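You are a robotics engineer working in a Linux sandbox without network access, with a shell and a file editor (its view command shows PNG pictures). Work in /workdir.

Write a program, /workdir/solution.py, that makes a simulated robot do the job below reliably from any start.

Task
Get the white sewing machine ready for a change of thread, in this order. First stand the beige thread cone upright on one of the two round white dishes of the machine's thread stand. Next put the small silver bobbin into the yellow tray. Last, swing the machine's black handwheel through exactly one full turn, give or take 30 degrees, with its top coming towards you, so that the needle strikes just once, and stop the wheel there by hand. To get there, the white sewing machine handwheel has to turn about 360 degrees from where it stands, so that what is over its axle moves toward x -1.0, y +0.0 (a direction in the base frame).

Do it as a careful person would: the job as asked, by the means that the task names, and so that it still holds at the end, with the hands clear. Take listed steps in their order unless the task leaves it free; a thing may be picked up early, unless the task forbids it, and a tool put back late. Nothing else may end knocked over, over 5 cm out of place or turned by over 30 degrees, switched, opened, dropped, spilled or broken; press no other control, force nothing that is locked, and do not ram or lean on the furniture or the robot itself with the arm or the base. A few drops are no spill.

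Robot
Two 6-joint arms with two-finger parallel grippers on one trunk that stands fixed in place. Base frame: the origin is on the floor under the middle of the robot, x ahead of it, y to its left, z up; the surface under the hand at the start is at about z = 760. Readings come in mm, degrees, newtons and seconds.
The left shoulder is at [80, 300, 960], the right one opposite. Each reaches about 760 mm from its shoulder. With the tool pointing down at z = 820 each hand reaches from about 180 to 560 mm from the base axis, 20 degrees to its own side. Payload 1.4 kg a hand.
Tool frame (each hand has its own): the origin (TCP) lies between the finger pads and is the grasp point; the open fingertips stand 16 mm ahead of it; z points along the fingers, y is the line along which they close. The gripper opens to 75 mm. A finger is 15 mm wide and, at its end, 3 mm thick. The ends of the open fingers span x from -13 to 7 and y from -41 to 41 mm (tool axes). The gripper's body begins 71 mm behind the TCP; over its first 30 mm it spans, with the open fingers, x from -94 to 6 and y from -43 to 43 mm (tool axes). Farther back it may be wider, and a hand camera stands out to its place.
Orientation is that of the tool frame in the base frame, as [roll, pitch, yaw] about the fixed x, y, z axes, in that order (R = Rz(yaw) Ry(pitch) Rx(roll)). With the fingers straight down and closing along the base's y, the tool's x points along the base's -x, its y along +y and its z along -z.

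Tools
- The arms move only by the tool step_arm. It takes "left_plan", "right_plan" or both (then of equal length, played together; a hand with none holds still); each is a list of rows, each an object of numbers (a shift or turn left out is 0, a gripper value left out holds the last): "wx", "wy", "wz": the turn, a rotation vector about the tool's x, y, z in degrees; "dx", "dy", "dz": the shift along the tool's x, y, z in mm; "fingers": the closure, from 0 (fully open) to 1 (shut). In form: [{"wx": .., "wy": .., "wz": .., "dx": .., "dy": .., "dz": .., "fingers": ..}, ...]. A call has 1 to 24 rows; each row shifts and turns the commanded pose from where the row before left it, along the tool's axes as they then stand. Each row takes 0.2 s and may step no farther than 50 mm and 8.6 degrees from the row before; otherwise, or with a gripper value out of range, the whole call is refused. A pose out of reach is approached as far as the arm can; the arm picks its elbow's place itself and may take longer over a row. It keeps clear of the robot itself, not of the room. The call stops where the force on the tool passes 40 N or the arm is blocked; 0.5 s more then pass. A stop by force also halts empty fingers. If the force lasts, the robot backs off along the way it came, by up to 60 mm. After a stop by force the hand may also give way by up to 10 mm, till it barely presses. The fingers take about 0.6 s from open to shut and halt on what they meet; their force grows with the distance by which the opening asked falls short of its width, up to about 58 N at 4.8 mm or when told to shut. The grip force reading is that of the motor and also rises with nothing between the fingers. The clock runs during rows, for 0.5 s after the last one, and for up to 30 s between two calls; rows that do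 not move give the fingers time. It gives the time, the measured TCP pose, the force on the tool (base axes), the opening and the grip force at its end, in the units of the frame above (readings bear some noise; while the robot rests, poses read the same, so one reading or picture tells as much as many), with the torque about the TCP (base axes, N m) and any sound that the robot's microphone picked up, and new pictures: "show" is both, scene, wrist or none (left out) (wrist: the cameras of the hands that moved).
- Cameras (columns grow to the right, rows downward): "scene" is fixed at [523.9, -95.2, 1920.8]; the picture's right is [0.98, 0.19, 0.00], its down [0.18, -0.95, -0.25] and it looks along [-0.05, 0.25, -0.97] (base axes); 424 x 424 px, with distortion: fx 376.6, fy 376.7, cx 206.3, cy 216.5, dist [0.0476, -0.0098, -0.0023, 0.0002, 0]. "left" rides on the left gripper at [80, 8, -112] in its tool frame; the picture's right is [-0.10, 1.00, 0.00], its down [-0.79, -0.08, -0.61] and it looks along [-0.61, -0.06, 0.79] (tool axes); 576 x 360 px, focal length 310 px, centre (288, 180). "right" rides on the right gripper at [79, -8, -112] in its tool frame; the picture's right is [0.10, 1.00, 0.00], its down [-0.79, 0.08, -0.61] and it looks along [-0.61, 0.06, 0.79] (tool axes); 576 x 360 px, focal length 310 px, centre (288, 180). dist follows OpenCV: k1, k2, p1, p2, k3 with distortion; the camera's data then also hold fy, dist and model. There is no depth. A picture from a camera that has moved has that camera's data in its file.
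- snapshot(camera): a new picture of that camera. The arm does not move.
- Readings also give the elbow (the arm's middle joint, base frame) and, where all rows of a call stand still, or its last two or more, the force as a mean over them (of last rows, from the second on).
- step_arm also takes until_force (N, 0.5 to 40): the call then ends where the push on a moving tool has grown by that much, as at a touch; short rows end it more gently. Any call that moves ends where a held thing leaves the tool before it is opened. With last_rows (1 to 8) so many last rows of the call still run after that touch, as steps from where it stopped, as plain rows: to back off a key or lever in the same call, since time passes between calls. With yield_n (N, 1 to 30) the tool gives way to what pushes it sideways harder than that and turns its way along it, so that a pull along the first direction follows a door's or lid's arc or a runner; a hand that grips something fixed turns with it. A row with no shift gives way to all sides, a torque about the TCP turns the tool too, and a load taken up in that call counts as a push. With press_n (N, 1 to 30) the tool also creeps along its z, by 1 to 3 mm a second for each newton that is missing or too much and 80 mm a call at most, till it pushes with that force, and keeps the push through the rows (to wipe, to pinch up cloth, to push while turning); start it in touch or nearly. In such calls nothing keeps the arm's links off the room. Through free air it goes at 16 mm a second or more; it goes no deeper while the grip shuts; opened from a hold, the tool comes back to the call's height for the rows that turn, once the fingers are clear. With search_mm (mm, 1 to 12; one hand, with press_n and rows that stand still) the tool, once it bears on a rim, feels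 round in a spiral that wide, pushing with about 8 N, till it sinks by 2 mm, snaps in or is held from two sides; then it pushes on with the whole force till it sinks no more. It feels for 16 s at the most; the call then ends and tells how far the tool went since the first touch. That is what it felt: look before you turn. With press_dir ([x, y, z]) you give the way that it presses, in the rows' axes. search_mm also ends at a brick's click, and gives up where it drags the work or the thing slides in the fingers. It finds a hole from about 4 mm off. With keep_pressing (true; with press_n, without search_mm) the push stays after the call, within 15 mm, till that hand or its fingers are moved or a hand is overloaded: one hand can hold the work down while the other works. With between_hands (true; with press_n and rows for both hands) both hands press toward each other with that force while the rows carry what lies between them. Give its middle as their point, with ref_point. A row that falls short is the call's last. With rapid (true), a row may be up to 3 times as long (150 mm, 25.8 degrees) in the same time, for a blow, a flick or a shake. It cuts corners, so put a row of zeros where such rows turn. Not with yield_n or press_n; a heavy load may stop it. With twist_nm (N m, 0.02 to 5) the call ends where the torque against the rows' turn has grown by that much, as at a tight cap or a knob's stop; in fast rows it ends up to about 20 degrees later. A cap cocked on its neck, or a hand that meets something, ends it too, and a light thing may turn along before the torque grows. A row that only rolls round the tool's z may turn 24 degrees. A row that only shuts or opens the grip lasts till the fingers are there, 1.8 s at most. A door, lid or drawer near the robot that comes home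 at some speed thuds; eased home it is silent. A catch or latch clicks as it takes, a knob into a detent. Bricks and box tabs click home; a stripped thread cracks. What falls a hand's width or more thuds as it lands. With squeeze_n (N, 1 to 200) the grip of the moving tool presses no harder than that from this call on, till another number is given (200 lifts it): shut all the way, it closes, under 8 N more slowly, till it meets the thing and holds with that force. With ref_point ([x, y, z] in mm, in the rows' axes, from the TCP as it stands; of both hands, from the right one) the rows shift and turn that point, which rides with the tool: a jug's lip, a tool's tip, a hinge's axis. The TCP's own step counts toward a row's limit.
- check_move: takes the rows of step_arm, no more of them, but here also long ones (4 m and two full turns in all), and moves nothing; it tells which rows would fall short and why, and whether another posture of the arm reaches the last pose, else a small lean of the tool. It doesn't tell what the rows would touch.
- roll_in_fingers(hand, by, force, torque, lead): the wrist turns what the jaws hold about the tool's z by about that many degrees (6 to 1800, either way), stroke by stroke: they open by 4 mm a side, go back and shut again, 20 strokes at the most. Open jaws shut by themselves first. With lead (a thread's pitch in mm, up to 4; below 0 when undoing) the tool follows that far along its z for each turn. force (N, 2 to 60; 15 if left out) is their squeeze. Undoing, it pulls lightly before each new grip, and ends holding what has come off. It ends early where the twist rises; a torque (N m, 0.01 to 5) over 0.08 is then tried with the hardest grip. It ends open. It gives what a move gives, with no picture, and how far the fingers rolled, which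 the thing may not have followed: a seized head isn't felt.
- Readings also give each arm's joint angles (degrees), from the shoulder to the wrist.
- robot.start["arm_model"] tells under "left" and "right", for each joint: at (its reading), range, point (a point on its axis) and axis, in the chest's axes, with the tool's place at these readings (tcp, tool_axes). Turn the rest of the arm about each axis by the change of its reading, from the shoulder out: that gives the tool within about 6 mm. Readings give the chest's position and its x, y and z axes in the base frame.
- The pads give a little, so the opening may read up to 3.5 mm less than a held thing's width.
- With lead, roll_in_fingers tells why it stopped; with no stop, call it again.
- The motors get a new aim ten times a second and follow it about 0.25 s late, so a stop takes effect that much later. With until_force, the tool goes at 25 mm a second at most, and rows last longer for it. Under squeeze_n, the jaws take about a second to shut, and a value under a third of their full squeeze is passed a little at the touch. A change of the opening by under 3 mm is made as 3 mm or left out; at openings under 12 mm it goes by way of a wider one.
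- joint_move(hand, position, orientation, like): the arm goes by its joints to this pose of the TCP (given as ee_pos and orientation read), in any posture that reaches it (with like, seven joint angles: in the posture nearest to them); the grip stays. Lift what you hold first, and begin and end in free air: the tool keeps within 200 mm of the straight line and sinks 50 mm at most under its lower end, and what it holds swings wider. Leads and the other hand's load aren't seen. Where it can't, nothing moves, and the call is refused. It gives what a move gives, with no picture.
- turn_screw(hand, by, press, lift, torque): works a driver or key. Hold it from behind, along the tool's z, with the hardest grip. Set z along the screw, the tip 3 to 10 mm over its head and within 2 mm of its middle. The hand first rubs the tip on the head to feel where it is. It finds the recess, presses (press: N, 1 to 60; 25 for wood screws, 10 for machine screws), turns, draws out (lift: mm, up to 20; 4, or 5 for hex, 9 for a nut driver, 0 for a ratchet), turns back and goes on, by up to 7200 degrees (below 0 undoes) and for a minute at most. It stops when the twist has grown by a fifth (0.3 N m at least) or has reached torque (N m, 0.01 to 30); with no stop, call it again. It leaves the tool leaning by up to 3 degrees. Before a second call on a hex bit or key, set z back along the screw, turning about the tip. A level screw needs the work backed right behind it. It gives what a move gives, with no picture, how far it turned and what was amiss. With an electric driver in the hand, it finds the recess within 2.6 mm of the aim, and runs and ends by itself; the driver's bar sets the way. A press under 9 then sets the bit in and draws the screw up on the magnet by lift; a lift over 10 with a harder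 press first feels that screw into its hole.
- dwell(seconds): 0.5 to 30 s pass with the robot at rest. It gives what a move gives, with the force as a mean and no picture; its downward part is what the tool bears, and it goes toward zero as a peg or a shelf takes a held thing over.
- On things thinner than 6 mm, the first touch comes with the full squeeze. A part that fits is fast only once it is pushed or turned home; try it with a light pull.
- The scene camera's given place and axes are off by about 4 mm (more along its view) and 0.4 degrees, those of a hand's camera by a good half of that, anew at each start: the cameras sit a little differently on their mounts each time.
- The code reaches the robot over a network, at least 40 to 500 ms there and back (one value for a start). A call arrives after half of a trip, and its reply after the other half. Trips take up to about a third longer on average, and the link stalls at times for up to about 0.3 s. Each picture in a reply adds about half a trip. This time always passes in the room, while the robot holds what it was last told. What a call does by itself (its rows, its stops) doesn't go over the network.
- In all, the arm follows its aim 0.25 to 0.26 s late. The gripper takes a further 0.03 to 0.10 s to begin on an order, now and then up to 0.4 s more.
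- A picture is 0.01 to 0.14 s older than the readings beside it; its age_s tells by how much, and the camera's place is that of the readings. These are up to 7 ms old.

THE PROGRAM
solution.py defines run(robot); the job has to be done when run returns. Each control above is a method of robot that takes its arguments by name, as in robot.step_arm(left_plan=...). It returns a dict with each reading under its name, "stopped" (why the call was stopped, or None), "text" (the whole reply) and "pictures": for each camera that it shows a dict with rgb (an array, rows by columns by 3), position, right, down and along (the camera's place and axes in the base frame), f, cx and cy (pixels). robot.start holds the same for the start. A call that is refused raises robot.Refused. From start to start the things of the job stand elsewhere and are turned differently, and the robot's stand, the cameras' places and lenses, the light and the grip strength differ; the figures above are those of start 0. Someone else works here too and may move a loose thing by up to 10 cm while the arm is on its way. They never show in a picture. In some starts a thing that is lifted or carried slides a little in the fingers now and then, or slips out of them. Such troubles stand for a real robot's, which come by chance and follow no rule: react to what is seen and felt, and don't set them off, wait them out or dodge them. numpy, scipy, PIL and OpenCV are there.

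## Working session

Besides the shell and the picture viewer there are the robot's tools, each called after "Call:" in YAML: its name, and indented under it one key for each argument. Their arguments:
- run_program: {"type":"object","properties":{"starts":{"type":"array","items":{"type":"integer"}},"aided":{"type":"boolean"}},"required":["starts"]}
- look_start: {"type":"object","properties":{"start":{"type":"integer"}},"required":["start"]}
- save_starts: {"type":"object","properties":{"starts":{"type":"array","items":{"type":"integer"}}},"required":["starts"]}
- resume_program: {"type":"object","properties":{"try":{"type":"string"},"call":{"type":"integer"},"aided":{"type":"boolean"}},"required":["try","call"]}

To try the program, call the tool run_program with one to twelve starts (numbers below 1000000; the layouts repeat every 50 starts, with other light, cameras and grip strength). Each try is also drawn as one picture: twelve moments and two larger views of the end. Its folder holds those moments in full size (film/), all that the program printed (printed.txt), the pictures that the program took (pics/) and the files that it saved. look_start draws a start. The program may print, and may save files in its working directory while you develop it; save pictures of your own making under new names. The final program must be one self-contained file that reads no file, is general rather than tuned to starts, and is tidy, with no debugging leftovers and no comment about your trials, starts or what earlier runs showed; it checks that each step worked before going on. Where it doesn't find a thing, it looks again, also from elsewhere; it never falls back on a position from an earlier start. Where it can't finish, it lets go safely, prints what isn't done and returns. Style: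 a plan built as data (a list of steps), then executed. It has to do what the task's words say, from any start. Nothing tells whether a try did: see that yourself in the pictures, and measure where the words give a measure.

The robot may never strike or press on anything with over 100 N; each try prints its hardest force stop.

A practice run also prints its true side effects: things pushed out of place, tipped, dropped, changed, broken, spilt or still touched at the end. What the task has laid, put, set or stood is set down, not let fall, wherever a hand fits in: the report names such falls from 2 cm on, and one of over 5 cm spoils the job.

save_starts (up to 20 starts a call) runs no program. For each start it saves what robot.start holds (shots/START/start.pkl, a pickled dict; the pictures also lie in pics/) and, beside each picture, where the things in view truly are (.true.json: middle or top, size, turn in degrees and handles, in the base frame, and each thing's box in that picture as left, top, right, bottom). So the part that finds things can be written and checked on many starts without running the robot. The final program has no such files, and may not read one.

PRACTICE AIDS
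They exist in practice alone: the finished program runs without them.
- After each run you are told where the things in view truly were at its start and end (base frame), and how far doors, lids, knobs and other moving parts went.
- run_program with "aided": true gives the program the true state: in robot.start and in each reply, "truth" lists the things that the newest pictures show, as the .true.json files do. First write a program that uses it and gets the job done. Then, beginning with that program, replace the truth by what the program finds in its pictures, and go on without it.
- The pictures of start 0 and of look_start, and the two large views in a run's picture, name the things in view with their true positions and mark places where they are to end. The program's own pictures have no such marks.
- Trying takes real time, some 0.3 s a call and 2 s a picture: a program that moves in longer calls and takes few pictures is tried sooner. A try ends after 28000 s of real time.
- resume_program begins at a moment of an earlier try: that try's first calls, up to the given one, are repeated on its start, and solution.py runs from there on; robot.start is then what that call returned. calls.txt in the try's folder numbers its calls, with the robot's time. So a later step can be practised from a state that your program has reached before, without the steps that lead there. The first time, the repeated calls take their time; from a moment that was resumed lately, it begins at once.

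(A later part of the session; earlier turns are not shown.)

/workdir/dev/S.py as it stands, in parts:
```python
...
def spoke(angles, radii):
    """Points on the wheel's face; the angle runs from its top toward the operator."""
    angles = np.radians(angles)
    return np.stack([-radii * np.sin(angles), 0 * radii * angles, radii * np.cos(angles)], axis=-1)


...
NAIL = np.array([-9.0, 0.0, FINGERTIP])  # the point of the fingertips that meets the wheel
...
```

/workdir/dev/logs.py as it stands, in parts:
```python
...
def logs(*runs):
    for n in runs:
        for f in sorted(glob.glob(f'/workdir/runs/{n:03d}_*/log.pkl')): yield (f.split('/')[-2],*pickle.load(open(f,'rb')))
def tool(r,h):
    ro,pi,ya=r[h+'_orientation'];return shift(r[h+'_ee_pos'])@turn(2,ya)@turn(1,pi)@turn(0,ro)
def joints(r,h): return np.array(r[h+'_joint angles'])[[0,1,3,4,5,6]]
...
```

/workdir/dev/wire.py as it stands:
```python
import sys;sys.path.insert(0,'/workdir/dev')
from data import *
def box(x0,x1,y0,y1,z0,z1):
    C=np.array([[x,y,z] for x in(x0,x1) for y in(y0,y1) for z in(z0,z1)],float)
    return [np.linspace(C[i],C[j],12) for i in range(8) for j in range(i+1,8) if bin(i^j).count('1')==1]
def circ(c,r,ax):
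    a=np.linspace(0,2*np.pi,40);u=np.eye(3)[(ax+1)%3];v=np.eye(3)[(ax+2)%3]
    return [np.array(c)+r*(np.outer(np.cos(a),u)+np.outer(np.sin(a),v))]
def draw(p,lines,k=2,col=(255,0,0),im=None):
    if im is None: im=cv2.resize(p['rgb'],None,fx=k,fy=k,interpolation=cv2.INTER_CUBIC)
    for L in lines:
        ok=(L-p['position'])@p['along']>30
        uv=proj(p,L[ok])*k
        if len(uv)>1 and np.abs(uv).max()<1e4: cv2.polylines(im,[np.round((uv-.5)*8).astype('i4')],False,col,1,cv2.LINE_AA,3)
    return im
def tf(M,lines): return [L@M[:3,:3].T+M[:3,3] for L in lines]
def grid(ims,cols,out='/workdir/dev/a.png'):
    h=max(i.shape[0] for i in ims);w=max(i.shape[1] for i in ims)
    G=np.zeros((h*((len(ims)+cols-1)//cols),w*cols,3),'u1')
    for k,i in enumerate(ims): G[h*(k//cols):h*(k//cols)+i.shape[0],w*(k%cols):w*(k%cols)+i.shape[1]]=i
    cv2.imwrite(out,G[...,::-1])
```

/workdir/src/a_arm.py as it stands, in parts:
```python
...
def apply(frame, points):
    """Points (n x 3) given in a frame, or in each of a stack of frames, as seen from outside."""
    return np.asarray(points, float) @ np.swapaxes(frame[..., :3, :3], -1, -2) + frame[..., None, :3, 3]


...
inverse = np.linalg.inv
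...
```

```bash
cd /workdir/dev; python logs.py 21 crank wheel TROUBLE 2>&1 | cut -c1-220 | awk '/^== /{p=($2~/start(3|31|72)$/)} p' | head -150
```

```text
== 021_start3
50 -1s TROUBLE name=pick up the bobbin what=the bobbin is not where it seemed to be
115 -1s crank score=0.58 which=right az=60.0 dip=5.0
120 -1s wheel wheel=[531.6 240.0 1005.0] seen=[544.9 246.6 1009.0] mark=186.0 turned=0.00 unseen=0.00 true=[-0.00] nail=[50.7 92.7 -77.0]
124 -1s wheel wheel=[544.9 246.6 1009.0] seen=[541.0 242.8 1006.5] mark=189.0 turned=3.0 unseen=0.00 true=[-0.00] nail=[32.4 91.8 -16.1]
127 -1s wheel wheel=[541.0 242.8 1006.5] seen=[539.4 250.2 1009.4] mark=189.0 turned=3.0 unseen=0.00 true=[1.30] nail=[40.4 102.2 -8.2]
129 -1s wheel wheel=[539.4 250.2 1009.4] seen=[534.0 247.1 1005.2] mark=238.0 turned=52.0 unseen=0.00 true=[43.9] nail=[35.2 147.5 -4.8]
131 -1s wheel wheel=[534.0 247.1 1005.2] seen=None mark=None turned=52.0 unseen=17.7 true=[58.4] nail=[36.3 165.1 -4.9]
133 -1s wheel wheel=[534.0 247.1 1005.2] seen=[539.2 256.0 1007.8] mark=None turned=52.0 unseen=47.6 true=[85.5] nail=[39.9 186.9 -13.9]
135 -1s wheel wheel=[539.2 256.0 1007.8] seen=None mark=None turned=52.0 unseen=110.8 true=[147.0] nail=[40.8 250.2 -12.9]
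136 178s TROUBLE name=turn the handwheel once what=stopped in row 4 (right hand): the force on the tool passed its limit at 40 N (the readings are from after the stop); the commanded pose is now the measured one
142 -1s crank score=0.58 which=right az=60.0 dip=5.0
147 -1s wheel wheel=[531.6 240.0 1005.0] seen=[545.4 246.5 1009.1] mark=337.0 turned=151.0 unseen=0.00 true=[156.9] nail=[52.6 90.2 -76.0]
152 -1s wheel wheel=[545.4 246.5 1009.1] seen=[546.2 241.3 1005.3] mark=None turned=151.0 unseen=0.00 true=[156.9] nail=[35.8 254.4 -15.7]
155 -1s wheel wheel=[546.2 241.3 1005.3] seen=None mark=None turned=151.0 unseen=0.00 true=[156.9] nail=[35.0 235.7 1.21]
157 -1s wheel wheel=[546.2 241.3 1005.3] seen=None mark=None turned=151.0 unseen=16.8 true=[167.7] nail=[34.2 252.5 0.77]
159 -1s wheel wheel=[546.2 241.3 1005.3] seen=[539.3 242.6 1007.8] mark=None turned=151.0 unseen=19.5 true=[168.6] nail=[38.8 254.3 -0.63]
161 -1s wheel wheel=[539.3 242.6 1007.8] seen=[537.7 249.7 1014.1] mark=None turned=151.0 unseen=26.8 true=[168.6] nail=[20.6 244.6 -10.2]
162 221s TROUBLE name=turn the handwheel once what=stopped in row 7 (right hand): the arm was blocked (hand on something outside); the commanded pose is now the measured one
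168 -1s crank score=0.58 which=right az=60.0 dip=5.0
173 -1s wheel wheel=[531.6 240.0 1005.0] seen=[545.5 246.7 1009.3] mark=None turned=151.0 unseen=0.58 true=[168.6] nail=[52.5 92.1 -75.7]
177 -1s wheel wheel=[545.5 246.7 1009.3] seen=[544.8 243.3 1003.3] mark=None turned=151.0 unseen=0.58 true=[168.6] nail=[29.7 181.5 -65.7]
181 -1s wheel wheel=[544.8 243.3 1003.3] seen=[547.3 245.6 1008.3] mark=351.0 turned=165.0 unseen=0.00 true=[168.6] nail=[34.5 265.8 -71.2]
185 -1s wheel wheel=[547.3 245.6 1008.3] seen=[543.1 246.4 1009.1] mark=None turned=165.0 unseen=0.00 true=[168.6] nail=[42.5 261.6 -21.5]
188 -1s wheel wheel=[543.1 246.4 1009.1] seen=[536.6 249.6 1008.4] mark=None turned=165.0 unseen=0.00 true=[168.4] nail=[43.4 268.9 -6.8]
190 -1s wheel wheel=[536.6 249.6 1008.4] seen=[537.4 250.1 1013.5] mark=None turned=165.0 unseen=2.6 true=[168.5] nail=[42.0 264.6 -7.3]
192 -1s wheel wheel=[537.4 250.1 1013.5] seen=[537.6 249.2 1013.4] mark=25.0 turned=199.0 unseen=0.00 true=[205.8] nail=[40.7 304.1 -6.8]
194 -1s wheel wheel=[537.6 249.2 1013.4] seen=[537.6 250.4 1013.5] mark=64.0 turned=238.0 unseen=0.00 true=[245.2] nail=[43.7 337.0 -8.3]
196 -1s wheel wheel=[537.6 250.4 1013.5] seen=[538.3 249.7 1012.4] mark=96.0 turned=270.0 unseen=0.00 true=[276.8] nail=[44.9 2.8 -7.9]
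198 -1s wheel wheel=[538.3 249.7 1012.4] seen=[538.9 249.8 1011.7] mark=125.0 turned=299.0 unseen=0.00 true=[303.4] nail=[44.0 24.2 -8.1]
200 -1s wheel wheel=[538.9 249.8 1011.7] seen=[538.8 250.0 1011.1] mark=135.0 turned=309.0 unseen=0.00 true=[312.9] nail=[43.5 31.7 -8.6]
202 -1s wheel wheel=[538.8 250.0 1011.1] seen=[540.0 250.3 1010.9] mark=137.0 turned=311.0 unseen=0.00 true=[314.2] nail=[42.8 33.9 -9.2]
204 -1s wheel wheel=[540.0 250.3 1010.9] seen=[539.8 248.4 1009.3] mark=106.0 turned=280.0 unseen=0.00 true=[287.9] nail=[44.3 13.5 -8.1]
206 -1s wheel wheel=[539.8 248.4 1009.3] seen=[539.5 248.7 1009.7] mark=71.0 turned=245.0 unseen=0.00 true=[254.4] nail=[42.4 347.9 -9.0]
208 -1s wheel wheel=[539.5 248.7 1009.7] seen=[538.9 248.7 1010.2] mark=30.0 turned=204.0 unseen=0.00 true=[212.1] nail=[38.4 313.7 -8.4]
210 -1s wheel wheel=[538.9 248.7 1010.2] seen=[539.2 249.5 1011.0] mark=None turned=204.0 unseen=-22.7 true=[186.4] nail=[35.9 289.9 -8.0]
211 283s TROUBLE name=turn the handwheel once what=stopped in row 3 (right hand): the force on the tool passed its limit at 40 N (the readings are from after the stop); the commanded pose is now the measured one
217 -1s crank score=0.58 which=right az=60.0 dip=5.0
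223 -1s wheel wheel=[531.6 240.0 1005.0] seen=[545.3 246.3 1008.9] mark=None turned=204.0 unseen=-38.0 true=[183.4] nail=[50.6 91.2 -75.6]
227 -1s wheel wheel=[545.3 246.3 1008.9] seen=[545.7 243.1 1003.5] mark=None turned=204.0 unseen=-38.0 true=[183.4] nail=[31.3 177.6 -65.1]
231 -1s wheel wheel=[545.7 243.1 1003.5] seen=[547.3 245.8 1008.4] mark=5.0 turned=179.0 unseen=0.00 true=[183.4] nail=[36.1 260.9 -71.9]
235 -1s wheel wheel=[547.3 245.8 1008.4] seen=None mark=None turned=179.0 unseen=0.00 true=[183.4] nail=[38.0 275.5 -20.0]
238 -1s wheel wheel=[547.3 245.8 1008.4] seen=[537.9 249.8 1011.5] mark=None turned=179.0 unseen=0.00 true=[182.5] nail=[45.6 273.5 -6.4]
239 326s TROUBLE name=turn the handwheel once what=stopped in row 12 (right hand): the arm was blocked (hand on something outside); the commanded pose is now the measured one
245 -1s crank score=0.58 which=right az=60.0 dip=5.0
251 -1s wheel wheel=[531.6 240.0 1005.0] seen=[545.0 246.4 1009.1] mark=None turned=179.0 unseen=9.4 true=[199.1] nail=[50.9 93.0 -75.3]
255 -1s wheel wheel=[545.0 246.4 1009.1] seen=[545.4 244.0 1003.9] mark=None turned=179.0 unseen=9.4 true=[199.1] nail=[33.1 179.4 -66.3]
258 -1s wheel wheel=[545.4 244.0 1003.9] seen=[547.4 245.3 1008.8] mark=21.0 turned=195.0 unseen=0.00 true=[199.1] nail=[32.9 263.9 -68.7]
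262 -1s wheel wheel=[547.4 245.3 1008.8] seen=[543.8 245.0 1009.0] mark=19.0 turned=193.0 unseen=0.00 true=[199.1] nail=[41.1 289.4 -20.5]
265 -1s wheel wheel=[543.8 245.0 1009.0] seen=[538.3 249.3 1011.1] mark=18.0 turned=192.0 unseen=0.00 true=[197.6] nail=[40.0 288.0 -7.0]
267 -1s wheel wheel=[538.3 249.3 1011.1] seen=[537.4 249.5 1013.7] mark=27.0 turned=201.0 unseen=0.00 true=[208.2] nail=[39.1 298.9 -7.2]
269 -1s wheel wheel=[537.4 249.5 1013.7] seen=[538.1 250.4 1013.6] mark=71.0 turned=245.0 unseen=0.00 true=[252.4] nail=[42.1 337.5 -8.3]
271 -1s wheel wheel=[538.1 250.4 1013.6] seen=[537.8 249.7 1012.5] mark=102.0 turned=276.0 unseen=0.00 true=[282.4] nail=[43.8 1.64 -7.6]
273 -1s wheel wheel=[537.8 249.7 1012.5] seen=[538.7 250.0 1011.9] mark=136.0 turned=310.0 unseen=0.00 true=[312.4] nail=[42.5 25.8 -8.5]
275 -1s wheel wheel=[538.7 250.0 1011.9] seen=[538.6 250.4 1011.8] mark=146.0 turned=320.0 unseen=0.00 true=[322.0] nail=[41.4 34.3 -8.5]
277 -1s wheel wheel=[538.6 250.4 1011.8] seen=[538.9 248.8 1010.2] mark=145.0 turned=319.0 unseen=0.00 true=[323.0] nail=[42.1 34.7 -7.3]
279 -1s wheel wheel=[538.9 248.8 1010.2] seen=[540.0 250.4 1010.0] mark=144.0 turned=318.0 unseen=0.00 true=[320.5] nail=[41.5 33.1 -9.0]
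281 -1s wheel wheel=[540.0 250.4 1010.0] seen=[538.9 249.6 1010.0] mark=91.0 turned=265.0 unseen=0.00 true=[273.4] nail=[41.7 357.9 -9.0]
283 -1s wheel wheel=[538.9 249.6 1010.0] seen=[539.1 248.5 1009.8] mark=55.0 turned=229.0 unseen=0.00 true=[237.7] nail=[39.2 330.0 -8.6]
285 -1s wheel wheel=[539.1 248.5 1009.8] seen=[539.1 249.0 1010.7] mark=None turned=229.0 unseen=-33.7 true=[197.5] nail=[34.2 295.0 -8.0]
286 387s TROUBLE name=turn the handwheel once what=stopped in row 5 (right hand): the force on the tool passed its limit at 40 N (the readings are from after the stop); the commanded pose is now the measured one
292 -1s crank score=0.58 which=right az=60.0 dip=5.0
298 -1s wheel wheel=[531.6 240.0 1005.0] seen=[545.3 246.3 1009.1] mark=None turned=229.0 unseen=-59.6 true=[179.3] nail=[51.2 90.9 -75.4]
302 -1s wheel wheel=[545.3 246.3 1009.1] seen=None mark=None turned=229.0 unseen=-59.6 true=[179.3] nail=[37.3 179.8 -69.5]
305 -1s wheel wheel=[545.3 246.3 1009.1] seen=[547.4 244.3 1007.8] mark=1.00 turned=175.0 unseen=0.00 true=[179.3] nail=[32.5 275.0 -66.3]
308 -1s wheel wheel=[547.4 244.3 1007.8] seen=[544.1 244.9 1006.3] mark=None turned=175.0 unseen=0.00 true=[179.3] nail=[40.0 272.4 -20.8]
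311 -1s wheel wheel=[544.1 244.9 1006.3] seen=[538.0 249.6 1010.1] mark=None turned=175.0 unseen=0.00 true=[179.1] nail=[41.9 270.2 -6.8]
312 428s TROUBLE name=turn the handwheel once what=stopped in row 12 (right hand): the arm was blocked (hand on something outside); the commanded pose is now the measured one
== 021_start31
56 99s TROUBLE name=pick up the bobbin what=the left arm cannot reach
77 135s TROUBLE name=pick up the bobbin what=the left arm cannot reach
97 172s TROUBLE name=pick up the bobbin what=the left arm cannot reach
123 -1s crank score=0.80 which=right az=80.0 dip=15.0
127 -1s wheel wheel=[682.3 -64.0 1005.0] seen=[689.3 -68.8 1002.1] mark=179.0 turned=0.00 unseen=0.00 true=[-0.00] nail=[44.8 86.0 -71.6]
130 -1s wheel wheel=[689.3 -68.8 1002.1] seen=[688.4 -67.9 1002.1] mark=179.0 turned=0.00 unseen=0.00 true=[-0.00] nail=[34.9 86.2 -19.5]
133 -1s wheel wheel=[688.4 -67.9 1002.1] seen=[688.1 -64.8 1003.4] mark=179.0 turned=0.00 unseen=0.00 true=[0.20] nail=[36.7 87.6 -2.8]
135 -1s wheel wheel=[688.1 -64.8 1003.4] seen=[687.7 -66.4 1003.4] mark=213.0 turned=34.0 unseen=0.00 true=[33.3] nail=[35.6 125.1 -1.43]
137 -1s wheel wheel=[687.7 -66.4 1003.4] seen=[688.5 -67.0 1004.4] mark=238.0 turned=59.0 unseen=0.00 true=[58.9] nail=[36.2 154.1 -1.86]
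139 -1s wheel wheel=[688.5 -67.0 1004.4] seen=[687.9 -67.8 1006.1] mark=None turned=59.0 unseen=36.1 true=[91.0] nail=[38.0 189.5 -0.89]
141 -1s wheel wheel=[687.9 -67.8 1006.1] seen=[686.1 -68.2 1008.9] mark=None turned=59.0 unseen=61.6 true=[114.7] nail=[41.7 213.9 0.53]
143 -1s wheel wheel=[686.1 -68.2 1008.9] seen=[684.8 -68.7 1008.7] mark=None turned=59.0 unseen=86.2 true=[138.8] nail=[41.4 239.2 1.92]
145 -1s wheel wheel=[684.8 -68.7 1008.7] seen=[684.6 -67.6 1008.7] mark=None turned=59.0 unseen=104.8 true=[156.6] nail=[42.0 258.0 1.28]
147 -1s wheel wheel=[684.6 -67.6 1008.7] seen=[683.6 -66.1 1009.4] mark=None turned=59.0 unseen=117.2 true=[168.7] nail=[42.7 269.5 1.45]
149 -1s wheel wheel=[683.6 -66.1 1009.4] seen=[683.8 -62.8 1008.1] mark=25.0 turned=206.0 unseen=0.00 true=[208.6] nail=[43.6 307.0 -0.84]
151 -1s wheel wheel=[683.8 -62.8 1008.1] seen=[684.1 -60.9 1006.5] mark=53.0 turned=234.0 unseen=0.00 true=[237.0] nail=[43.6 333.3 -2.1]
153 -1s wheel wheel=[684.1 -60.9 1006.5] seen=[684.6 -60.0 1004.7] mark=74.0 turned=255.0 unseen=0.00 true=[257.5] nail=[42.5 352.0 -2.9]
155 -1s wheel wheel=[684.6 -60.0 1004.7] seen=[685.7 -59.5 1003.5] mark=87.0 turned=268.0 unseen=0.00 true=[269.6] nail=[41.6 4.0 -4.0]
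157 -1s wheel wheel=[685.7 -59.5 1003.5] seen=[686.2 -59.6 1002.2] mark=87.0 turned=268.0 unseen=0.00 true=[270.2] nail=[41.8 4.6 -4.0]
159 -1s wheel wheel=[686.2 -59.6 1002.2] seen=[686.9 -60.2 1001.1] mark=87.0 turned=268.0 unseen=0.00 true=[269.9] nail=[41.7 4.3 -4.4]
161 -1s wheel wheel=[686.9 -60.2 1001.1] seen=[684.9 -61.9 1002.7] mark=37.0 turned=218.0 unseen=0.00 true=[221.4] nail=[42.9 321.2 -1.84]
163 -1s wheel wheel=[684.9 -61.9 1002.7] seen=[685.0 -64.2 1004.4] mark=10.0 turned=191.0 unseen=0.00 true=[192.0] nail=[41.9 294.2 -0.98]
165 -1s wheel wheel=[685.0 -64.2 1004.4] seen=[684.6 -66.2 1005.7] mark=None turned=191.0 unseen=-11.6 true=[178.2] nail=[41.6 281.2 0.42]
167 -1s wheel wheel=[684.6 -66.2 1005.7] seen=[684.9 -66.3 1006.6] mark=None turned=191.0 unseen=-11.3 true=[177.0] nail=[41.6 280.4 0.21]
169 -1s wheel wheel=[684.9 -66.3 1006.6] seen=[684.6 -66.0 1007.4] mark=None turned=191.0 unseen=-8.6 true=[178.9] nail=[42.0 282.0 0.34]
171 -1s wheel wheel=[684.6 -66.0 1007.4] seen=[684.0 -64.7 1008.4] mark=2.0 turned=183.0 unseen=0.00 true=[183.3] nail=[42.3 286.0 -0.14]
173 -1s wheel wheel=[684.0 -64.7 1008.4] seen=[683.7 -63.3 1008.1] mark=19.0 turned=200.0 unseen=0.00 true=[202.4] nail=[43.1 304.1 -0.93]
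175 -1s wheel wheel=[683.7 -63.3 1008.1] seen=[684.2 -61.2 1006.2] mark=54.0 turned=235.0 unseen=0.00 true=[237.9] nail=[42.5 336.0 -2.2]
177 -1s wheel wheel=[684.2 -61.2 1006.2] seen=[685.1 -59.8 1004.8] mark=74.0 turned=255.0 unseen=0.00 true=[257.1] nail=[41.3 354.2 -3.5]
179 -1s wheel wheel=[685.1 -59.8 1004.8] seen=[685.9 -59.7 1003.2] mark=85.0 turned=266.0 unseen=0.00 true=[268.5] nail=[40.9 4.9 -3.8]
181 -1s wheel wheel=[685.9 -59.7 1003.2] seen=[686.1 -59.7 1002.1] mark=85.0 turned=266.0 unseen=0.00 true=[268.6] nail=[40.9 5.3 -3.9]
183 -1s wheel wheel=[686.1 -59.7 1002.1] seen=[686.8 -60.5 1001.3] mark=84.0 turned=265.0 unseen=0.00 true=[267.1] nail=[40.6 3.8 -4.1]
185 -1s wheel wheel=[686.8 -60.5 1001.3] seen=[684.9 -62.0 1002.9] mark=31.0 turned=212.0 unseen=0.00 true=[215.5] nail=[42.0 318.1 -2.3]
187 -1s wheel wheel=[684.9 -62.0 1002.9] seen=[684.9 -64.6 1004.5] mark=None turned=212.0 unseen=-29.3 true=[181.6] nail=[40.4 287.6 -0.55]
189 -1s wheel wheel=[684.9 -64.6 1004.5] seen=[684.7 -65.9 1005.4] mark=None turned=212.0 unseen=-37.0 true=[172.5] nail=[40.8 278.7 0.19]
191 -1s wheel wheel=[684.7 -65.9 1005.4] seen=[684.7 -66.7 1006.7] mark=None turned=212.0 unseen=-36.6 true=[171.0] nail=[40.5 277.5 0.38]
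198 -1s wheel wheel=[689.3 -68.8 1002.1] seen=[687.9 -66.4 1003.4] mark=None turned=212.0 unseen=-33.3 true=[173.1] nail=[33.4 91.8 -70.9]
200 -1s wheel wheel=[687.9 -66.4 1003.4] seen=[688.9 -70.7 1004.7] mark=None turned=212.0 unseen=-33.3 true=[173.1] nail=[40.2 170.2 -69.4]
203 -1s wheel wheel=[688.9 -70.7 1004.7] seen=[685.8 -71.1 1005.9] mark=352.0 turned=173.0 unseen=0.00 true=[173.1] nail=[38.7 269.6 -68.0]
205 -1s crank score=0.80 which=right az=80.0 dip=15.0
209 -1s wheel wheel=[682.3 -64.0 1005.0] seen=[688.9 -68.8 1001.9] mark=348.0 turned=169.0 unseen=0.00 true=[173.1] nail=[45.3 84.0 -71.0]
213 -1s wheel wheel=[688.9 -68.8 1001.9] seen=[686.3 -72.7 1005.4] mark=None turned=169.0 unseen=0.00 true=[173.1] nail=[36.8 254.2 -15.2]
216 -1s wheel wheel=[686.3 -72.7 1005.4] seen=[684.2 -67.8 1006.7] mark=None turned=169.0 unseen=0.00 true=[173.1] nail=[35.4 260.0 0.59]
218 -1s wheel wheel=[684.2 -67.8 1006.7] seen=[684.6 -66.4 1008.5] mark=None turned=169.0 unseen=9.0 true=[179.1] nail=[35.5 266.2 -0.42]
220 -1s wheel wheel=[684.6 -66.4 1008.5] seen=[683.4 -65.8 1009.4] mark=None turned=169.0 unseen=15.4 true=[185.9] nail=[36.2 271.1 0.56]
222 -1s wheel wheel=[683.4 -65.8 1009.4] seen=[684.1 -62.5 1007.1] mark=56.0 turned=237.0 unseen=0.00 true=[239.7] nail=[36.8 323.7 -2.5]
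224 -1s wheel wheel=[684.1 -62.5 1007.1] seen=[684.4 -60.7 1005.6] mark=80.0 turned=261.0 unseen=0.00 true=[263.4] nail=[35.6 344.4 -3.3]
226 -1s wheel wheel=[684.4 -60.7 1005.6] seen=[685.5 -60.3 1003.6] mark=104.0 turned=285.0 unseen=0.00 true=[286.0] nail=[34.8 5.9 -4.2]
228 -1s wheel wheel=[685.5 -60.3 1003.6] seen=[686.0 -60.1 1002.8] mark=107.0 turned=288.0 unseen=0.00 true=[289.3] nail=[34.3 9.1 -4.6]
230 -1s wheel wheel=[686.0 -60.1 1002.8] seen=[686.5 -60.7 1001.5] mark=107.0 turned=288.0 unseen=0.00 true=[289.4] nail=[34.2 8.9 -4.5]
232 -1s wheel wheel=[686.5 -60.7 1001.5] seen=[686.1 -61.9 1001.3] mark=87.0 turned=268.0 unseen=0.00 true=[271.3] nail=[35.2 352.9 -3.7]
234 -1s wheel wheel=[686.1 -61.9 1001.3] seen=[685.1 -64.1 1004.2] mark=None turned=268.0 unseen=-60.5 true=[197.6] nail=[34.4 288.6 -1.95]
236 -1s wheel wheel=[685.1 -64.1 1004.2] seen=[685.3 -65.8 1004.9] mark=None turned=268.0 unseen=-70.9 true=[185.9] nail=[33.9 277.3 -1.34]
238 -1s wheel wheel=[685.3 -65.8 1004.9] seen=[685.5 -66.5 1006.0] mark=None turned=268.0 unseen=-71.4 true=[183.6] nail=[33.9 275.0 -1.26]
240 -1s wheel wheel=[685.5 -66.5 1006.0] seen=[685.1 -66.6 1006.9] mark=None turned=268.0 unseen=-70.2 true=[183.2] nail=[34.0 274.5 -1.02]
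242 -1s wheel wheel=[685.1 -66.6 1006.9] seen=[684.4 -65.8 1008.0] mark=None turned=268.0 unseen=-63.3 true=[188.4] nail=[34.8 279.3 -0.71]
244 -1s wheel wheel=[684.4 -65.8 1008.0] seen=[684.3 -64.9 1008.7] mark=None turned=268.0 unseen=-60.3 true=[190.1] nail=[34.4 281.0 -0.75]
246 -1s wheel wheel=[684.3 -64.9 1008.7] seen=[684.2 -62.5 1007.4] mark=42.0 turned=223.0 unseen=0.00 true=[225.7] nail=[34.3 314.0 -2.5]
248 -1s wheel wheel=[684.2 -62.5 1007.4] seen=[684.7 -61.0 1005.6] mark=71.0 turned=252.0 unseen=0.00 true=[254.8] nail=[33.9 341.8 -3.6]
250 -1s wheel wheel=[684.7 -61.0 1005.6] seen=[685.4 -60.7 1004.2] mark=96.0 turned=277.0 unseen=0.00 true=[278.7] nail=[32.7 4.4 -4.1]
252 -1s wheel wheel=[685.4 -60.7 1004.2] seen=[685.6 -60.3 1002.8] mark=97.0 turned=278.0 unseen=0.00 true=[279.7] nail=[32.5 4.9 -4.2]
254 -1s wheel wheel=[685.6 -60.3 1002.8] seen=[686.6 -60.8 1001.8] mark=97.0 turned=278.0 unseen=0.00 true=[279.8] nail=[32.3 5.6 -4.8]
256 -1s wheel wheel=[686.6 -60.8 1001.8] seen=[686.0 -61.7 1001.7] mark=76.0 turned=257.0 unseen=0.00 true=[260.3] nail=[33.5 347.6 -4.2]
258 -1s wheel wheel=[686.0 -61.7 1001.7] seen=[685.2 -64.4 1004.2] mark=None turned=257.0 unseen=-61.7 true=[185.1] nail=[31.9 282.2 -1.85]
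260 -1s wheel wheel=[685.2 -64.4 1004.2] seen=[685.5 -65.7 1004.7] mark=None turned=257.0 unseen=-67.3 true=[177.7] nail=[32.2 276.1 -1.53]
262 -1s wheel wheel=[685.5 -65.7 1004.7] seen=[685.3 -66.8 1005.6] mark=None turned=257.0 unseen=-68.1 true=[175.4] nail=[31.8 273.8 -0.97]
264 -1s wheel wheel=[685.3 -66.8 1005.6] seen=[685.5 -66.3 1006.7] mark=None turned=257.0 unseen=-66.6 true=[175.1] nail=[32.0 273.3 -1.44]
266 -1s wheel wheel=[685.5 -66.3 1006.7] seen=[684.5 -66.0 1007.9] mark=None turned=257.0 unseen=-57.9 true=[182.6] nail=[32.7 279.7 -1.05]
268 -1s wheel wheel=[684.5 -66.0 1007.9] seen=[684.3 -64.6 1008.8] mark=None turned=257.0 unseen=-52.9 true=[185.7] nail=[32.9 282.5 -1.39]
270 -1s wheel wheel=[684.3 -64.6 1008.8] seen=[684.1 -62.5 1007.8] mark=27.0 turned=208.0 unseen=0.00 true=[211.1] nail=[32.9 306.6 -2.2]
272 -1s wheel wheel=[684.1 -62.5 1007.8] seen=[684.8 -61.1 1005.8] mark=67.0 turned=248.0 unseen=0.00 true=[250.5] nail=[31.9 343.3 -4.0]
274 -1s wheel wheel=[684.8 -61.1 1005.8] seen=[685.1 -60.7 1004.3] mark=82.0 turned=263.0 unseen=0.00 true=[266.0] nail=[31.3 357.8 -4.1]
281 -1s wheel wheel=[688.9 -68.8 1001.9] seen=[689.0 -68.9 1003.4] mark=None turned=263.0 unseen=2.5 true=[269.2] nail=[38.2 94.0 -69.6]
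284 -1s wheel wheel=[689.0 -68.9 1003.4] seen=[688.6 -70.9 1004.9] mark=87.0 turned=268.0 unseen=0.00 true=[269.2] nail=[36.3 178.0 -68.2]
286 -1s crank score=0.80 which=right az=80.0 dip=15.0
289 -1s wheel wheel=[682.3 -64.0 1005.0] seen=[689.1 -68.6 1001.9] mark=None turned=268.0 unseen=0.00 true=[269.2] nail=[46.4 87.4 -73.5]
291 -1s wheel wheel=[689.1 -68.6 1001.9] seen=[688.5 -70.9 1005.1] mark=None turned=268.0 unseen=0.00 true=[269.2] nail=[40.1 176.8 -70.1]
293 -1s wheel wheel=[688.5 -70.9 1005.1] seen=[686.0 -70.9 1005.8] mark=85.0 turned=266.0 unseen=0.00 true=[269.2] nail=[39.3 273.9 -67.6]
296 -1s wheel wheel=[686.0 -70.9 1005.8] seen=[686.1 -66.9 1004.2] mark=86.0 turned=267.0 unseen=0.00 true=[269.2] nail=[38.8 349.9 -22.6]
299 -1s wheel wheel=[686.1 -66.9 1004.2] seen=[686.0 -63.2 1004.9] mark=86.0 turned=267.0 unseen=0.00 true=[269.0] nail=[39.1 353.9 -3.1]
301 -1s wheel wheel=[686.0 -63.2 1004.9] seen=[684.9 -60.5 1004.6] mark=87.0 turned=268.0 unseen=0.00 true=[269.6] nail=[38.9 353.7 -3.3]
```

```bash
cd /workdir/dev; cat > t_crank.py <<'EOF'
from logs import *
run=int(sys.argv[1]);want=sys.argv[2:]
for name,log,notes in logs(run):
    if name.split('start')[1] not in want: continue
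    print('==',name)
    ns=[(i,kw) for i,t,kw in notes if t=='wheel']
    r={};at={i:kw for i,kw in ns};W=None
    lim=int(__import__('os').environ.get('N',60))
    for i,(n,kw,rep) in enumerate(log):
        r.update(rep)
        if i in at: W=at[i]['wheel'] if at[i]['seen'] is None else at[i]['seen'];h=at[i]['hand']
        if W is None or n!='step_arm' or h+'_plan' not in kw: continue
        nail=apply(inverse(W)@tool(r,h),[NAIL])[0]
        a=np.degrees(np.arctan2(-nail[0],nail[2]))%360
        F=W[:3,:3].T@r[h+'_ft_force'];tang=F@spoke(a+90,1.0);rad=F@spoke(a,1.0)
        tr=[x['now'] for x in r.get('truth',[]) if 'handwheel' in x['name']]
        print(i,'rows',len(kw[h+'_plan']),'nail r%.0f a%.0f y%.1f'%(np.hypot(nail[0],nail[2]),a,nail[1]),'F n%.1f t%.1f r%.1f'%(F[1],tang,rad),'q',joints(r,h),tr,(rep['stopped'] or '')[:60])
        lim-=1
        if lim==0: break
EOF
N=45 python t_crank.py 21 72 | cut -c1-200; N=22 python t_crank.py 21 3 31 2| cut -c1-200
```

```text
== 021_start72
84 rows 4 nail r36 a106 y-19.5 F n-5.3 t1.3 r-4.2 q [ 21.1  16.8 103.3  31.5 163.1  60. ] [-0.0] 
85 rows 1 nail r37 a102 y-19.8 F n-2.2 t1.2 r-4.3 q [ 21.2  16.4 103.2  32.1 163.1  60.6] [-0.0] 
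87 rows 3 nail r38 a101 y-3.0 F n-3.9 t1.4 r-2.5 q [ 19.5  12.4 107.7  27.2 162.3  55.9] [-0.0] 
88 rows 9 nail r57 a87 y40.8 F n1.3 t0.3 r-0.0 q [ 15.2  11.7 108.7  30.  167.8  55.3] [-0.4] 
90 rows 9 nail r60 a101 y47.9 F n-0.5 t-1.2 r2.3 q [ 13.3  10.1 114.6  22.5 169.2  49.7] [-0.4] 
92 rows 5 nail r47 a114 y50.5 F n0.3 t-3.3 r3.0 q [ 12.4  13.3 113.3  17.  169.2  47. ] [-0.4] 
94 rows 5 nail r48 a114 y53.2 F n-3.2 t-6.6 r11.3 q [ 12.4  16.4 110.   22.3 171.9  45.7] [-0.4] 
96 rows 5 nail r47 a111 y54.9 F n-0.4 t-8.0 r27.9 q [ 12.3  18.1 107.1  27.2 172.7  43.8] [-2.3] 
98 rows 5 nail r47 a104 y55.5 F n-1.8 t-4.1 r35.3 q [ 12.1  19.2 103.1  34.8 171.8  42.2] [-6.6] 
100 rows 5 nail r46 a100 y54.7 F n-1.2 t3.4 r35.4 q [ 11.9  19.7  99.4  41.8 168.9  41.9] [-9.1] 
102 rows 5 nail r46 a98 y53.9 F n-10.5 t6.6 r20.0 q [ 11.7  19.5  97.9  44.4 167.1  41.8] [-9.7] 
104 rows 5 nail r46 a96 y51.8 F n-12.8 t10.2 r2.2 q [ 11.5  18.   97.9  44.9 164.4  44.4] [-9.7] 
106 rows 5 nail r61 a45 y55.3 F n-2.3 t-2.1 r-2.4 q [ 11.7  11.9  99.4  37.1 169.4  46.8] [-9.7] 
108 rows 5 nail r69 a58 y54.4 F n1.0 t1.2 r0.1 q [ 12.5   8.9 104.8  35.7 170.2  48.5] [-9.7] 
110 rows 5 nail r70 a72 y51.2 F n-2.5 t-1.8 r-2.4 q [ 13.3   7.9 109.1  33.9 170.1  50.5] [-9.7] 
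112 rows 5 nail r67 a85 y49.8 F n1.6 t-1.4 r1.1 q [ 13.5   7.8 113.1  27.7 169.9  49.9] [-9.7] 
114 rows 5 nail r60 a101 y49.4 F n2.1 t-1.0 r2.2 q [ 13.1  10.4 113.9  23.8 169.5  50.1] [-9.7] 
116 rows 5 nail r47 a114 y51.1 F n1.8 t-2.1 r4.7 q [ 12.3  13.3 113.7  16.2 169.3  46.7] [-9.7] 
118 rows 5 nail r48 a114 y53.6 F n-0.5 t-8.6 r18.2 q [ 12.3  16.2 110.3  21.5 171.6  45. ] [-9.7] 
120 rows 5 nail r48 a113 y55.0 F n-1.1 t-10.3 r30.1 q [ 12.2  17.8 107.8  26.  172.3  43.9] [-10.4] 
122 rows 5 nail r52 a106 y56.0 F n-3.5 t0.1 r-1.2 q [ 12.2  19.6 102.8  38.4 171.5  44.9] [-16.1] stopped in row 5 (left hand): the force on the tool passed i
123 rows 1 nail r51 a105 y56.1 F n-3.2 t-0.7 r0.5 q [ 12.2  19.6 102.8  37.6 172.1  44.5] [-19.3] 
124 rows 18 nail r4 a120 y-83.2 F n6.2 t-1.2 r4.0 q [ 27.8  27.8  82.2  62.3 165.7  84.4] [-19.8] 
126 rows 20 nail r230 a92 y-1.0 F n-1.2 t2.5 r1.7 q [-10.5 -16.8 108.2  74.5  89.1  -0.1] [-19.8] 
128 rows 1 nail r230 a92 y-1.0 F n-1.0 t2.6 r2.4 q [-10.5 -16.8 108.2  74.5  89.1  -0.1] [-19.8] 
129 rows 20 nail r7 a150 y-84.8 F n2.6 t-1.3 r2.0 q [ 27.8  27.3  83.3  60.6 164.6  83.4] [-19.8] 
130 rows 2 nail r11 a154 y-86.4 F n3.6 t-2.4 r1.9 q [ 28.2  29.   81.6  63.9 165.1  85.1] [-19.8] 
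132 rows 4 nail r32 a81 y-24.2 F n-6.3 t-2.7 r-4.5 q [ 21.7  17.3  99.4  36.1 163.8  61.8] [-19.8] 
133 rows 1 nail r36 a77 y-19.9 F n-3.0 t-1.9 r-2.2 q [ 21.1  15.2 101.4  33.9 162.9  59.7] [-19.8] 
135 rows 3 nail r36 a81 y-1.8 F n-4.7 t-0.9 r-5.3 q [ 18.1  11.7 104.8  26.5 161.2  51.8] [-19.8] 
136 rows 9 nail r40 a83 y5.6 F n-9.9 t0.5 r0.8 q [ 17.3  11.4 105.3  26.7 161.5  50.5] [-20.2] 
138 rows 8 nail r37 a100 y0.2 F n-13.4 t-2.6 r0.6 q [ 17.2  10.7 110.2  18.7 161.1  48.2] [-3.7] 
140 rows 6 nail r29 a129 y3.7 F n-10.1 t-4.0 r0.0 q [ 17.2  12.4 111.5  16.3 161.3  50.6] [14.5] 
142 rows 5 nail r31 a162 y6.1 F n-9.0 t-2.3 r1.0 q [ 16.8  16.3 109.9  14.1 161.9  49.3] [37.7] 
144 rows 6 nail r36 a191 y3.4 F n-8.9 t-7.5 r0.6 q [ 15.6  20.2 105.9  12.7 160.2  46.3] [64.6] 
146 rows 5 nail r40 a212 y3.6 F n-5.4 t-11.8 r-0.6 q [ 14.7  23.  100.7  16.  158.5  45.7] [83.5] 
148 rows 7 nail r43 a245 y-4.2 F n-6.7 t-9.6 r-2.6 q [ 13.3  24.4  94.7  16.  155.7  43.6] [122.7] 
150 rows 5 nail r46 a269 y-3.9 F n-10.1 t-6.7 r0.9 q [ 13.2  24.2  91.8  17.2 155.7  43. ] [146.8] 
152 rows 6 nail r43 a309 y-2.6 F n-14.1 t-5.3 r5.4 q [ 13.5  20.9  88.9  22.7 156.1  42.7] [201.3] 
154 rows 5 nail r41 a341 y-1.9 F n-14.6 t-6.1 r3.1 q [ 14.2  17.5  90.9  25.5 157.   43.9] [231.1] 
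156 rows 5 nail r40 a11 y-1.6 F n-12.4 t-4.4 r1.1 q [ 15.2  13.7  95.8  25.6 158.3  45. ] [260.5] 
158 rows 5 nail r38 a44 y-1.4 F n-14.8 t-1.4 r-1.4 q [ 16.1  11.  101.1  25.8 159.2  46.8] [292.7] 
160 rows 5 nail r37 a77 y-1.6 F n-14.5 t-3.5 r-0.7 q [ 16.7  10.1 105.9  23.9 159.6  48.4] [323.3] 
162 rows 6 nail r30 a94 y1.9 F n-10.4 t-1.6 r-5.5 q [ 17.1  10.  108.9  22.  159.9  51.8] [342.0] 
164 rows 5 nail r29 a95 y2.8 F n-12.1 t1.6 r0.6 q [ 16.9   9.8 110.1  19.4 160.   50.2] [345.4] 
== 021_start2
80 rows 4 nail r39 a92 y-21.5 F n-1.7 t-1.4 r1.5 q [ 29.5  20.3 104.8 -12.1  41.9 -17.6] [-0.0] 
81 rows 1 nail r37 a87 y-20.0 F n-2.4 t-0.0 r3.4 q [ 29.6  20.5 104.1 -12.1  41.9 -17.6] [-0.0] 
83 rows 2 nail r37 a88 y-1.4 F n-3.1 t0.9 r3.1 q [ 31.8  21.9 102.  -12.1  44.  -16.4] [-0.0] 
84 rows 6 nail r40 a81 y4.4 F n-12.3 t-0.3 r0.9 q [ 32.3  22.  101.9 -13.4  43.7 -15.5] [0.0] 
86 rows 8 nail r37 a112 y1.7 F n-12.7 t-3.6 r0.1 q [ 32.3  24.  102.5 -14.6  44.  -15.5] [25.8] 
88 rows 5 nail r40 a152 y0.5 F n-18.1 t-9.4 r5.0 q [ 31.3  28.5 100.1 -16.   44.1 -15.9] [64.8] 
90 rows 5 nail r41 a182 y-0.6 F n-15.8 t-11.5 r2.0 q [ 30.3  32.   95.3 -14.1  44.1 -16.6] [94.6] 
92 rows 5 nail r41 a213 y-0.2 F n-14.0 t-3.6 r-0.8 q [ 29.1  35.   89.  -10.9  43.1 -17.5] [125.4] 
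94 rows 5 nail r43 a242 y0.9 F n-14.0 t-7.1 r-3.8 q [ 28.5  35.8  84.6  -8.1  43.  -17.6] [151.9] 
96 rows 4 nail r44 a268 y0.2 F n-17.8 t-4.8 r-9.5 q [ 28.2  35.9  80.1  -3.2  42.4 -18.3] [179.1] 
98 rows 4 nail r43 a282 y0.6 F n-9.7 t-5.6 r7.2 q [ 28.3  35.2  79.1  -1.6  42.3 -18.2] [191.1] 
100 rows 5 nail r42 a320 y-0.3 F n-11.1 t-5.3 r3.9 q [ 28.9  31.2  80.    1.   42.1 -17.6] [234.0] 
102 rows 5 nail r41 a350 y-0.3 F n-10.9 t-7.8 r3.9 q [ 29.9  27.1  85.3  -1.3  42.4 -16.7] [263.1] 
104 rows 5 nail r40 a18 y-0.5 F n-10.1 t-9.6 r0.1 q [ 31.1  23.6  91.3  -4.1  43.2 -16.1] [290.9] 
106 rows 5 nail r38 a51 y-0.7 F n-13.3 t-6.3 r-2.0 q [ 32.1  21.7  97.   -7.5  43.7 -15.6] [322.1] 
108 rows 4 nail r37 a78 y0.1 F n-13.9 t-4.7 r-0.8 q [ 32.6  21.8 100.5 -10.4  44.2 -15.5] [348.0] 
110 rows 2 nail r38 a80 y1.2 F n-13.6 t-3.6 r0.3 q [ 32.6  21.8 100.7 -10.8  44.2 -15.5] [349.1] 
112 rows 1 nail r38 a89 y1.4 F n-13.4 t-3.9 r-0.2 q [ 32.5  22.3 101.6 -12.   44.2 -15.5] [357.3] 
114 rows 3 nail r39 a88 y0.4 F n-15.3 t-0.5 r1.6 q [ 32.5  22.2 101.7 -12.4  44.1 -15.4] [357.3] 
115 rows 6 nail r37 a91 y-2.2 F n-1.0 t-1.2 r-2.1 q [ 32.2  22.2 101.6 -11.7  44.3 -15.6] [357.5] 
116 rows 4 nail r38 a97 y-26.8 F n3.2 t0.1 r-3.3 q [ 29.3  20.1 105.1 -11.7  41.4 -17.3] [357.5] 
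117 rows 2 nail r33 a103 y-70.8 F n1.1 t0.5 r-4.8 q [ 23.5  16.9 109.5 -10.5  36.9 -20.9] [357.5] 
== 021_start3
121 rows 4 nail r38 a89 y-19.4 F n-7.1 t-0.1 r6.7 q [ 46.   44.5  79.2 -29.6  75.4  -1.3] [-0.0] 
122 rows 1 nail r37 a90 y-19.4 F n-4.5 t0.0 r4.0 q [ 46.   44.6  78.5 -28.4  75.9  -1.3] [-0.0] 
123 rows 1 nail r36 a96 y-20.0 F n-5.7 t-0.6 r5.6 q [ 45.9  44.8  78.5 -28.1  75.8  -1.5] [-0.0] 
125 rows 2 nail r37 a101 y-4.8 F n-11.7 t-1.9 r8.7 q [ 47.2  46.4  76.4 -26.9  77.1  -1.4] [0.6] 
126 rows 9 nail r41 a98 y-0.7 F n-22.7 t-2.8 r6.5 q [ 47.5  46.4  75.9 -26.2  76.6  -1. ] [1.3] 
128 rows 10 nail r42 a144 y-7.9 F n-19.2 t-6.2 r1.6 q [ 47.2  50.4  73.2 -26.3  78.8  -1.3] [43.9] 
130 rows 5 nail r36 a165 y-4.9 F n-18.6 t-7.2 r-0.5 q [ 46.7  52.5  72.4 -29.4  79.   -1.3] [58.4] 
132 rows 5 nail r38 a195 y-4.9 F n-18.4 t-6.9 r-3.0 q [ 45.3  56.1  66.6 -27.6  77.8  -1.5] [85.5] 
134 rows 7 nail r41 a250 y-12.9 F n-25.0 t-4.2 r-11.0 q [ 43.5  61.1  52.4 -19.9  77.6  -1.7] [147.0] 
136 rows 5 nail r48 a250 y-17.9 F n0.1 t0.8 r-0.6 q [ 43.   61.7  50.  -16.3  78.3  -2.2] [156.9] stopped in row 4 (right hand): the force on the tool passed 
137 rows 1 nail r48 a250 y-18.3 F n-0.4 t0.5 r-0.2 q [ 42.9  61.8  49.9 -16.3  78.1  -2.2] [156.9] 
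138 rows 13 nail r47 a99 y-82.0 F n1.4 t1.0 r-0.9 q [ 42.2  35.7  96.1 -37.2  70.5  -1.2] [156.9] 
140 rows 24 nail r248 a90 y-589.8 F n1.8 t1.9 r1.6 q [-10.2 -13.8 106.9  72.5  87.1  -2.6] [156.9] 
141 rows 1 nail r255 a91 y-596.3 F n1.2 t0.7 r0.7 q [-11.8 -13.  106.3  74.5  87.5  -3.3] [156.9] 
143 rows 1 nail r255 a90 y-596.4 F n1.5 t2.7 r1.4 q [-11.8 -13.  106.2  74.5  87.5  -3.3] [156.9] 
144 rows 24 nail r47 a78 y-95.8 F n-5.0 t0.4 r4.9 q [ 41.8  31.8  98.2 -35.2  72.6   0.2] [156.9] 
145 rows 1 nail r47 a89 y-88.2 F n-4.7 t-1.2 r3.9 q [ 41.9  34.   97.3 -36.8  70.7  -0.7] [156.9] 
146 rows 2 nail r46 a89 y-85.5 F n-5.6 t-0.0 r6.9 q [ 42.2  34.4  96.7 -36.7  71.1  -1.4] [156.9] 
148 rows 7 nail r28 a263 y-13.4 F n-8.6 t-1.7 r-10.6 q [ 41.5  58.6  54.4 -19.2  70.7  -1.5] [156.9] 
149 rows 2 nail r33 a254 y-15.9 F n-3.8 t-1.6 r-6.0 q [ 41.2  59.2  54.  -18.8  70.8  -1.8] [156.9] 
150 rows 1 nail r38 a252 y-20.3 F n-5.6 t-1.0 r-6.1 q [ 40.7  59.2  54.1 -18.3  70.6  -1.8] [156.9] 
151 rows 1 nail r38 a249 y-20.9 F n1.1 t0.8 r0.6 q [ 40.7  59.1  54.4 -18.3  70.7  -1.8] [156.9] 
== 021_start31
128 rows 4 nail r37 a81 y-21.2 F n-6.6 t1.7 r3.6 q [ 17.6  32.7  89.2 -17.4  72.4  -5.1] [-0.0] 
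129 rows 2 nail r36 a86 y-19.5 F n-0.4 t-0.3 r-1.3 q [ 17.9  33.2  88.3 -16.   73.5  -4.6] [-0.0] 
131 rows 2 nail r36 a88 y-2.8 F n-8.2 t0.7 r4.3 q [ 19.   36.4  83.2 -14.2  74.5  -4.3] [0.2] 
132 rows 7 nail r39 a86 y-0.7 F n-18.2 t-0.3 r2.5 q [ 19.2  36.5  82.5 -13.3  74.3  -3.9] [0.2] 
134 rows 10 nail r35 a126 y-2.9 F n-12.6 t-3.5 r-2.0 q [ 19.   38.7  82.3 -13.7  75.7  -4.3] [33.3] 
136 rows 5 nail r35 a155 y-1.6 F n-14.9 t-3.3 r-0.8 q [ 17.6  40.7  82.4 -16.6  74.8  -4.8] [58.9] 
138 rows 5 nail r36 a190 y-1.9 F n-19.6 t-5.6 r-0.3 q [ 15.5  43.2  79.6 -16.9  73.1  -5. ] [91.0] 
140 rows 6 nail r39 a215 y-1.0 F n-17.9 t-3.6 r-4.2 q [ 13.8  44.8  75.2 -13.8  70.9  -5.8] [114.3] 
142 rows 5 nail r41 a239 y0.6 F n-18.6 t-6.0 r-3.1 q [12.7 45.5 70.6 -9.6 69.8 -6.1] [138.7] 
144 rows 4 nail r41 a258 y2.0 F n-10.8 t-2.4 r1.3 q [12.3 45.5 68.1 -7.3 69.3 -6.2] [156.6] 
146 rows 4 nail r41 a270 y1.8 F n-13.8 t-6.2 r1.4 q [12.3 45.4 65.5 -3.9 69.4 -6.3] [168.6] 
148 rows 5 nail r41 a307 y1.6 F n-9.6 t-4.4 r3.7 q [13.4 42.6 65.8 -2.9 70.9 -6. ] [208.6] 
150 rows 6 nail r42 a334 y-0.5 F n-8.2 t-5.7 r4.8 q [15.2 40.  67.8 -2.5 73.3 -5.5] [236.9] 
152 rows 6 nail r41 a352 y-1.9 F n-9.4 t-5.0 r5.2 q [16.8 37.7 72.4 -6.2 75.3 -5.2] [257.5] 
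154 rows 5 nail r40 a3 y-2.8 F n-11.5 t-5.3 r5.9 q [ 18.   36.3  76.5 -10.4  77.7  -4.7] [269.6] 
156 rows 5 nail r40 a4 y-3.8 F n-15.9 t-3.5 r7.6 q [ 18.3  35.9  79.6 -15.3  78.9  -4.5] [270.2] 
158 rows 5 nail r40 a3 y-4.2 F n-26.4 t3.6 r7.9 q [ 18.3  35.9  81.4 -18.7  79.   -4.5] [269.9] 
160 rows 5 nail r44 a323 y-4.5 F n-20.4 t4.7 r2.9 q [ 16.2  39.   81.  -24.7  79.7  -5.2] [221.5] 
162 rows 5 nail r44 a295 y-2.5 F n-19.9 t2.7 r-2.5 q [ 14.9  41.3  79.4 -24.   78.4  -5.7] [192.0] 
164 rows 6 nail r43 a283 y-1.3 F n-20.8 t1.2 r-6.3 q [ 13.5  42.7  75.6 -18.5  73.8  -5.9] [178.2] 
166 rows 5 nail r42 a282 y0.3 F n-23.9 t0.5 r-7.4 q [ 12.3  43.7  71.4 -12.8  69.5  -6.1] [177.0] 
168 rows 5 nail r42 a283 y0.4 F n-27.6 t-1.1 r-10.6 q [12.2 44.3 67.9 -7.6 68.7 -6.1] [178.9] 
```

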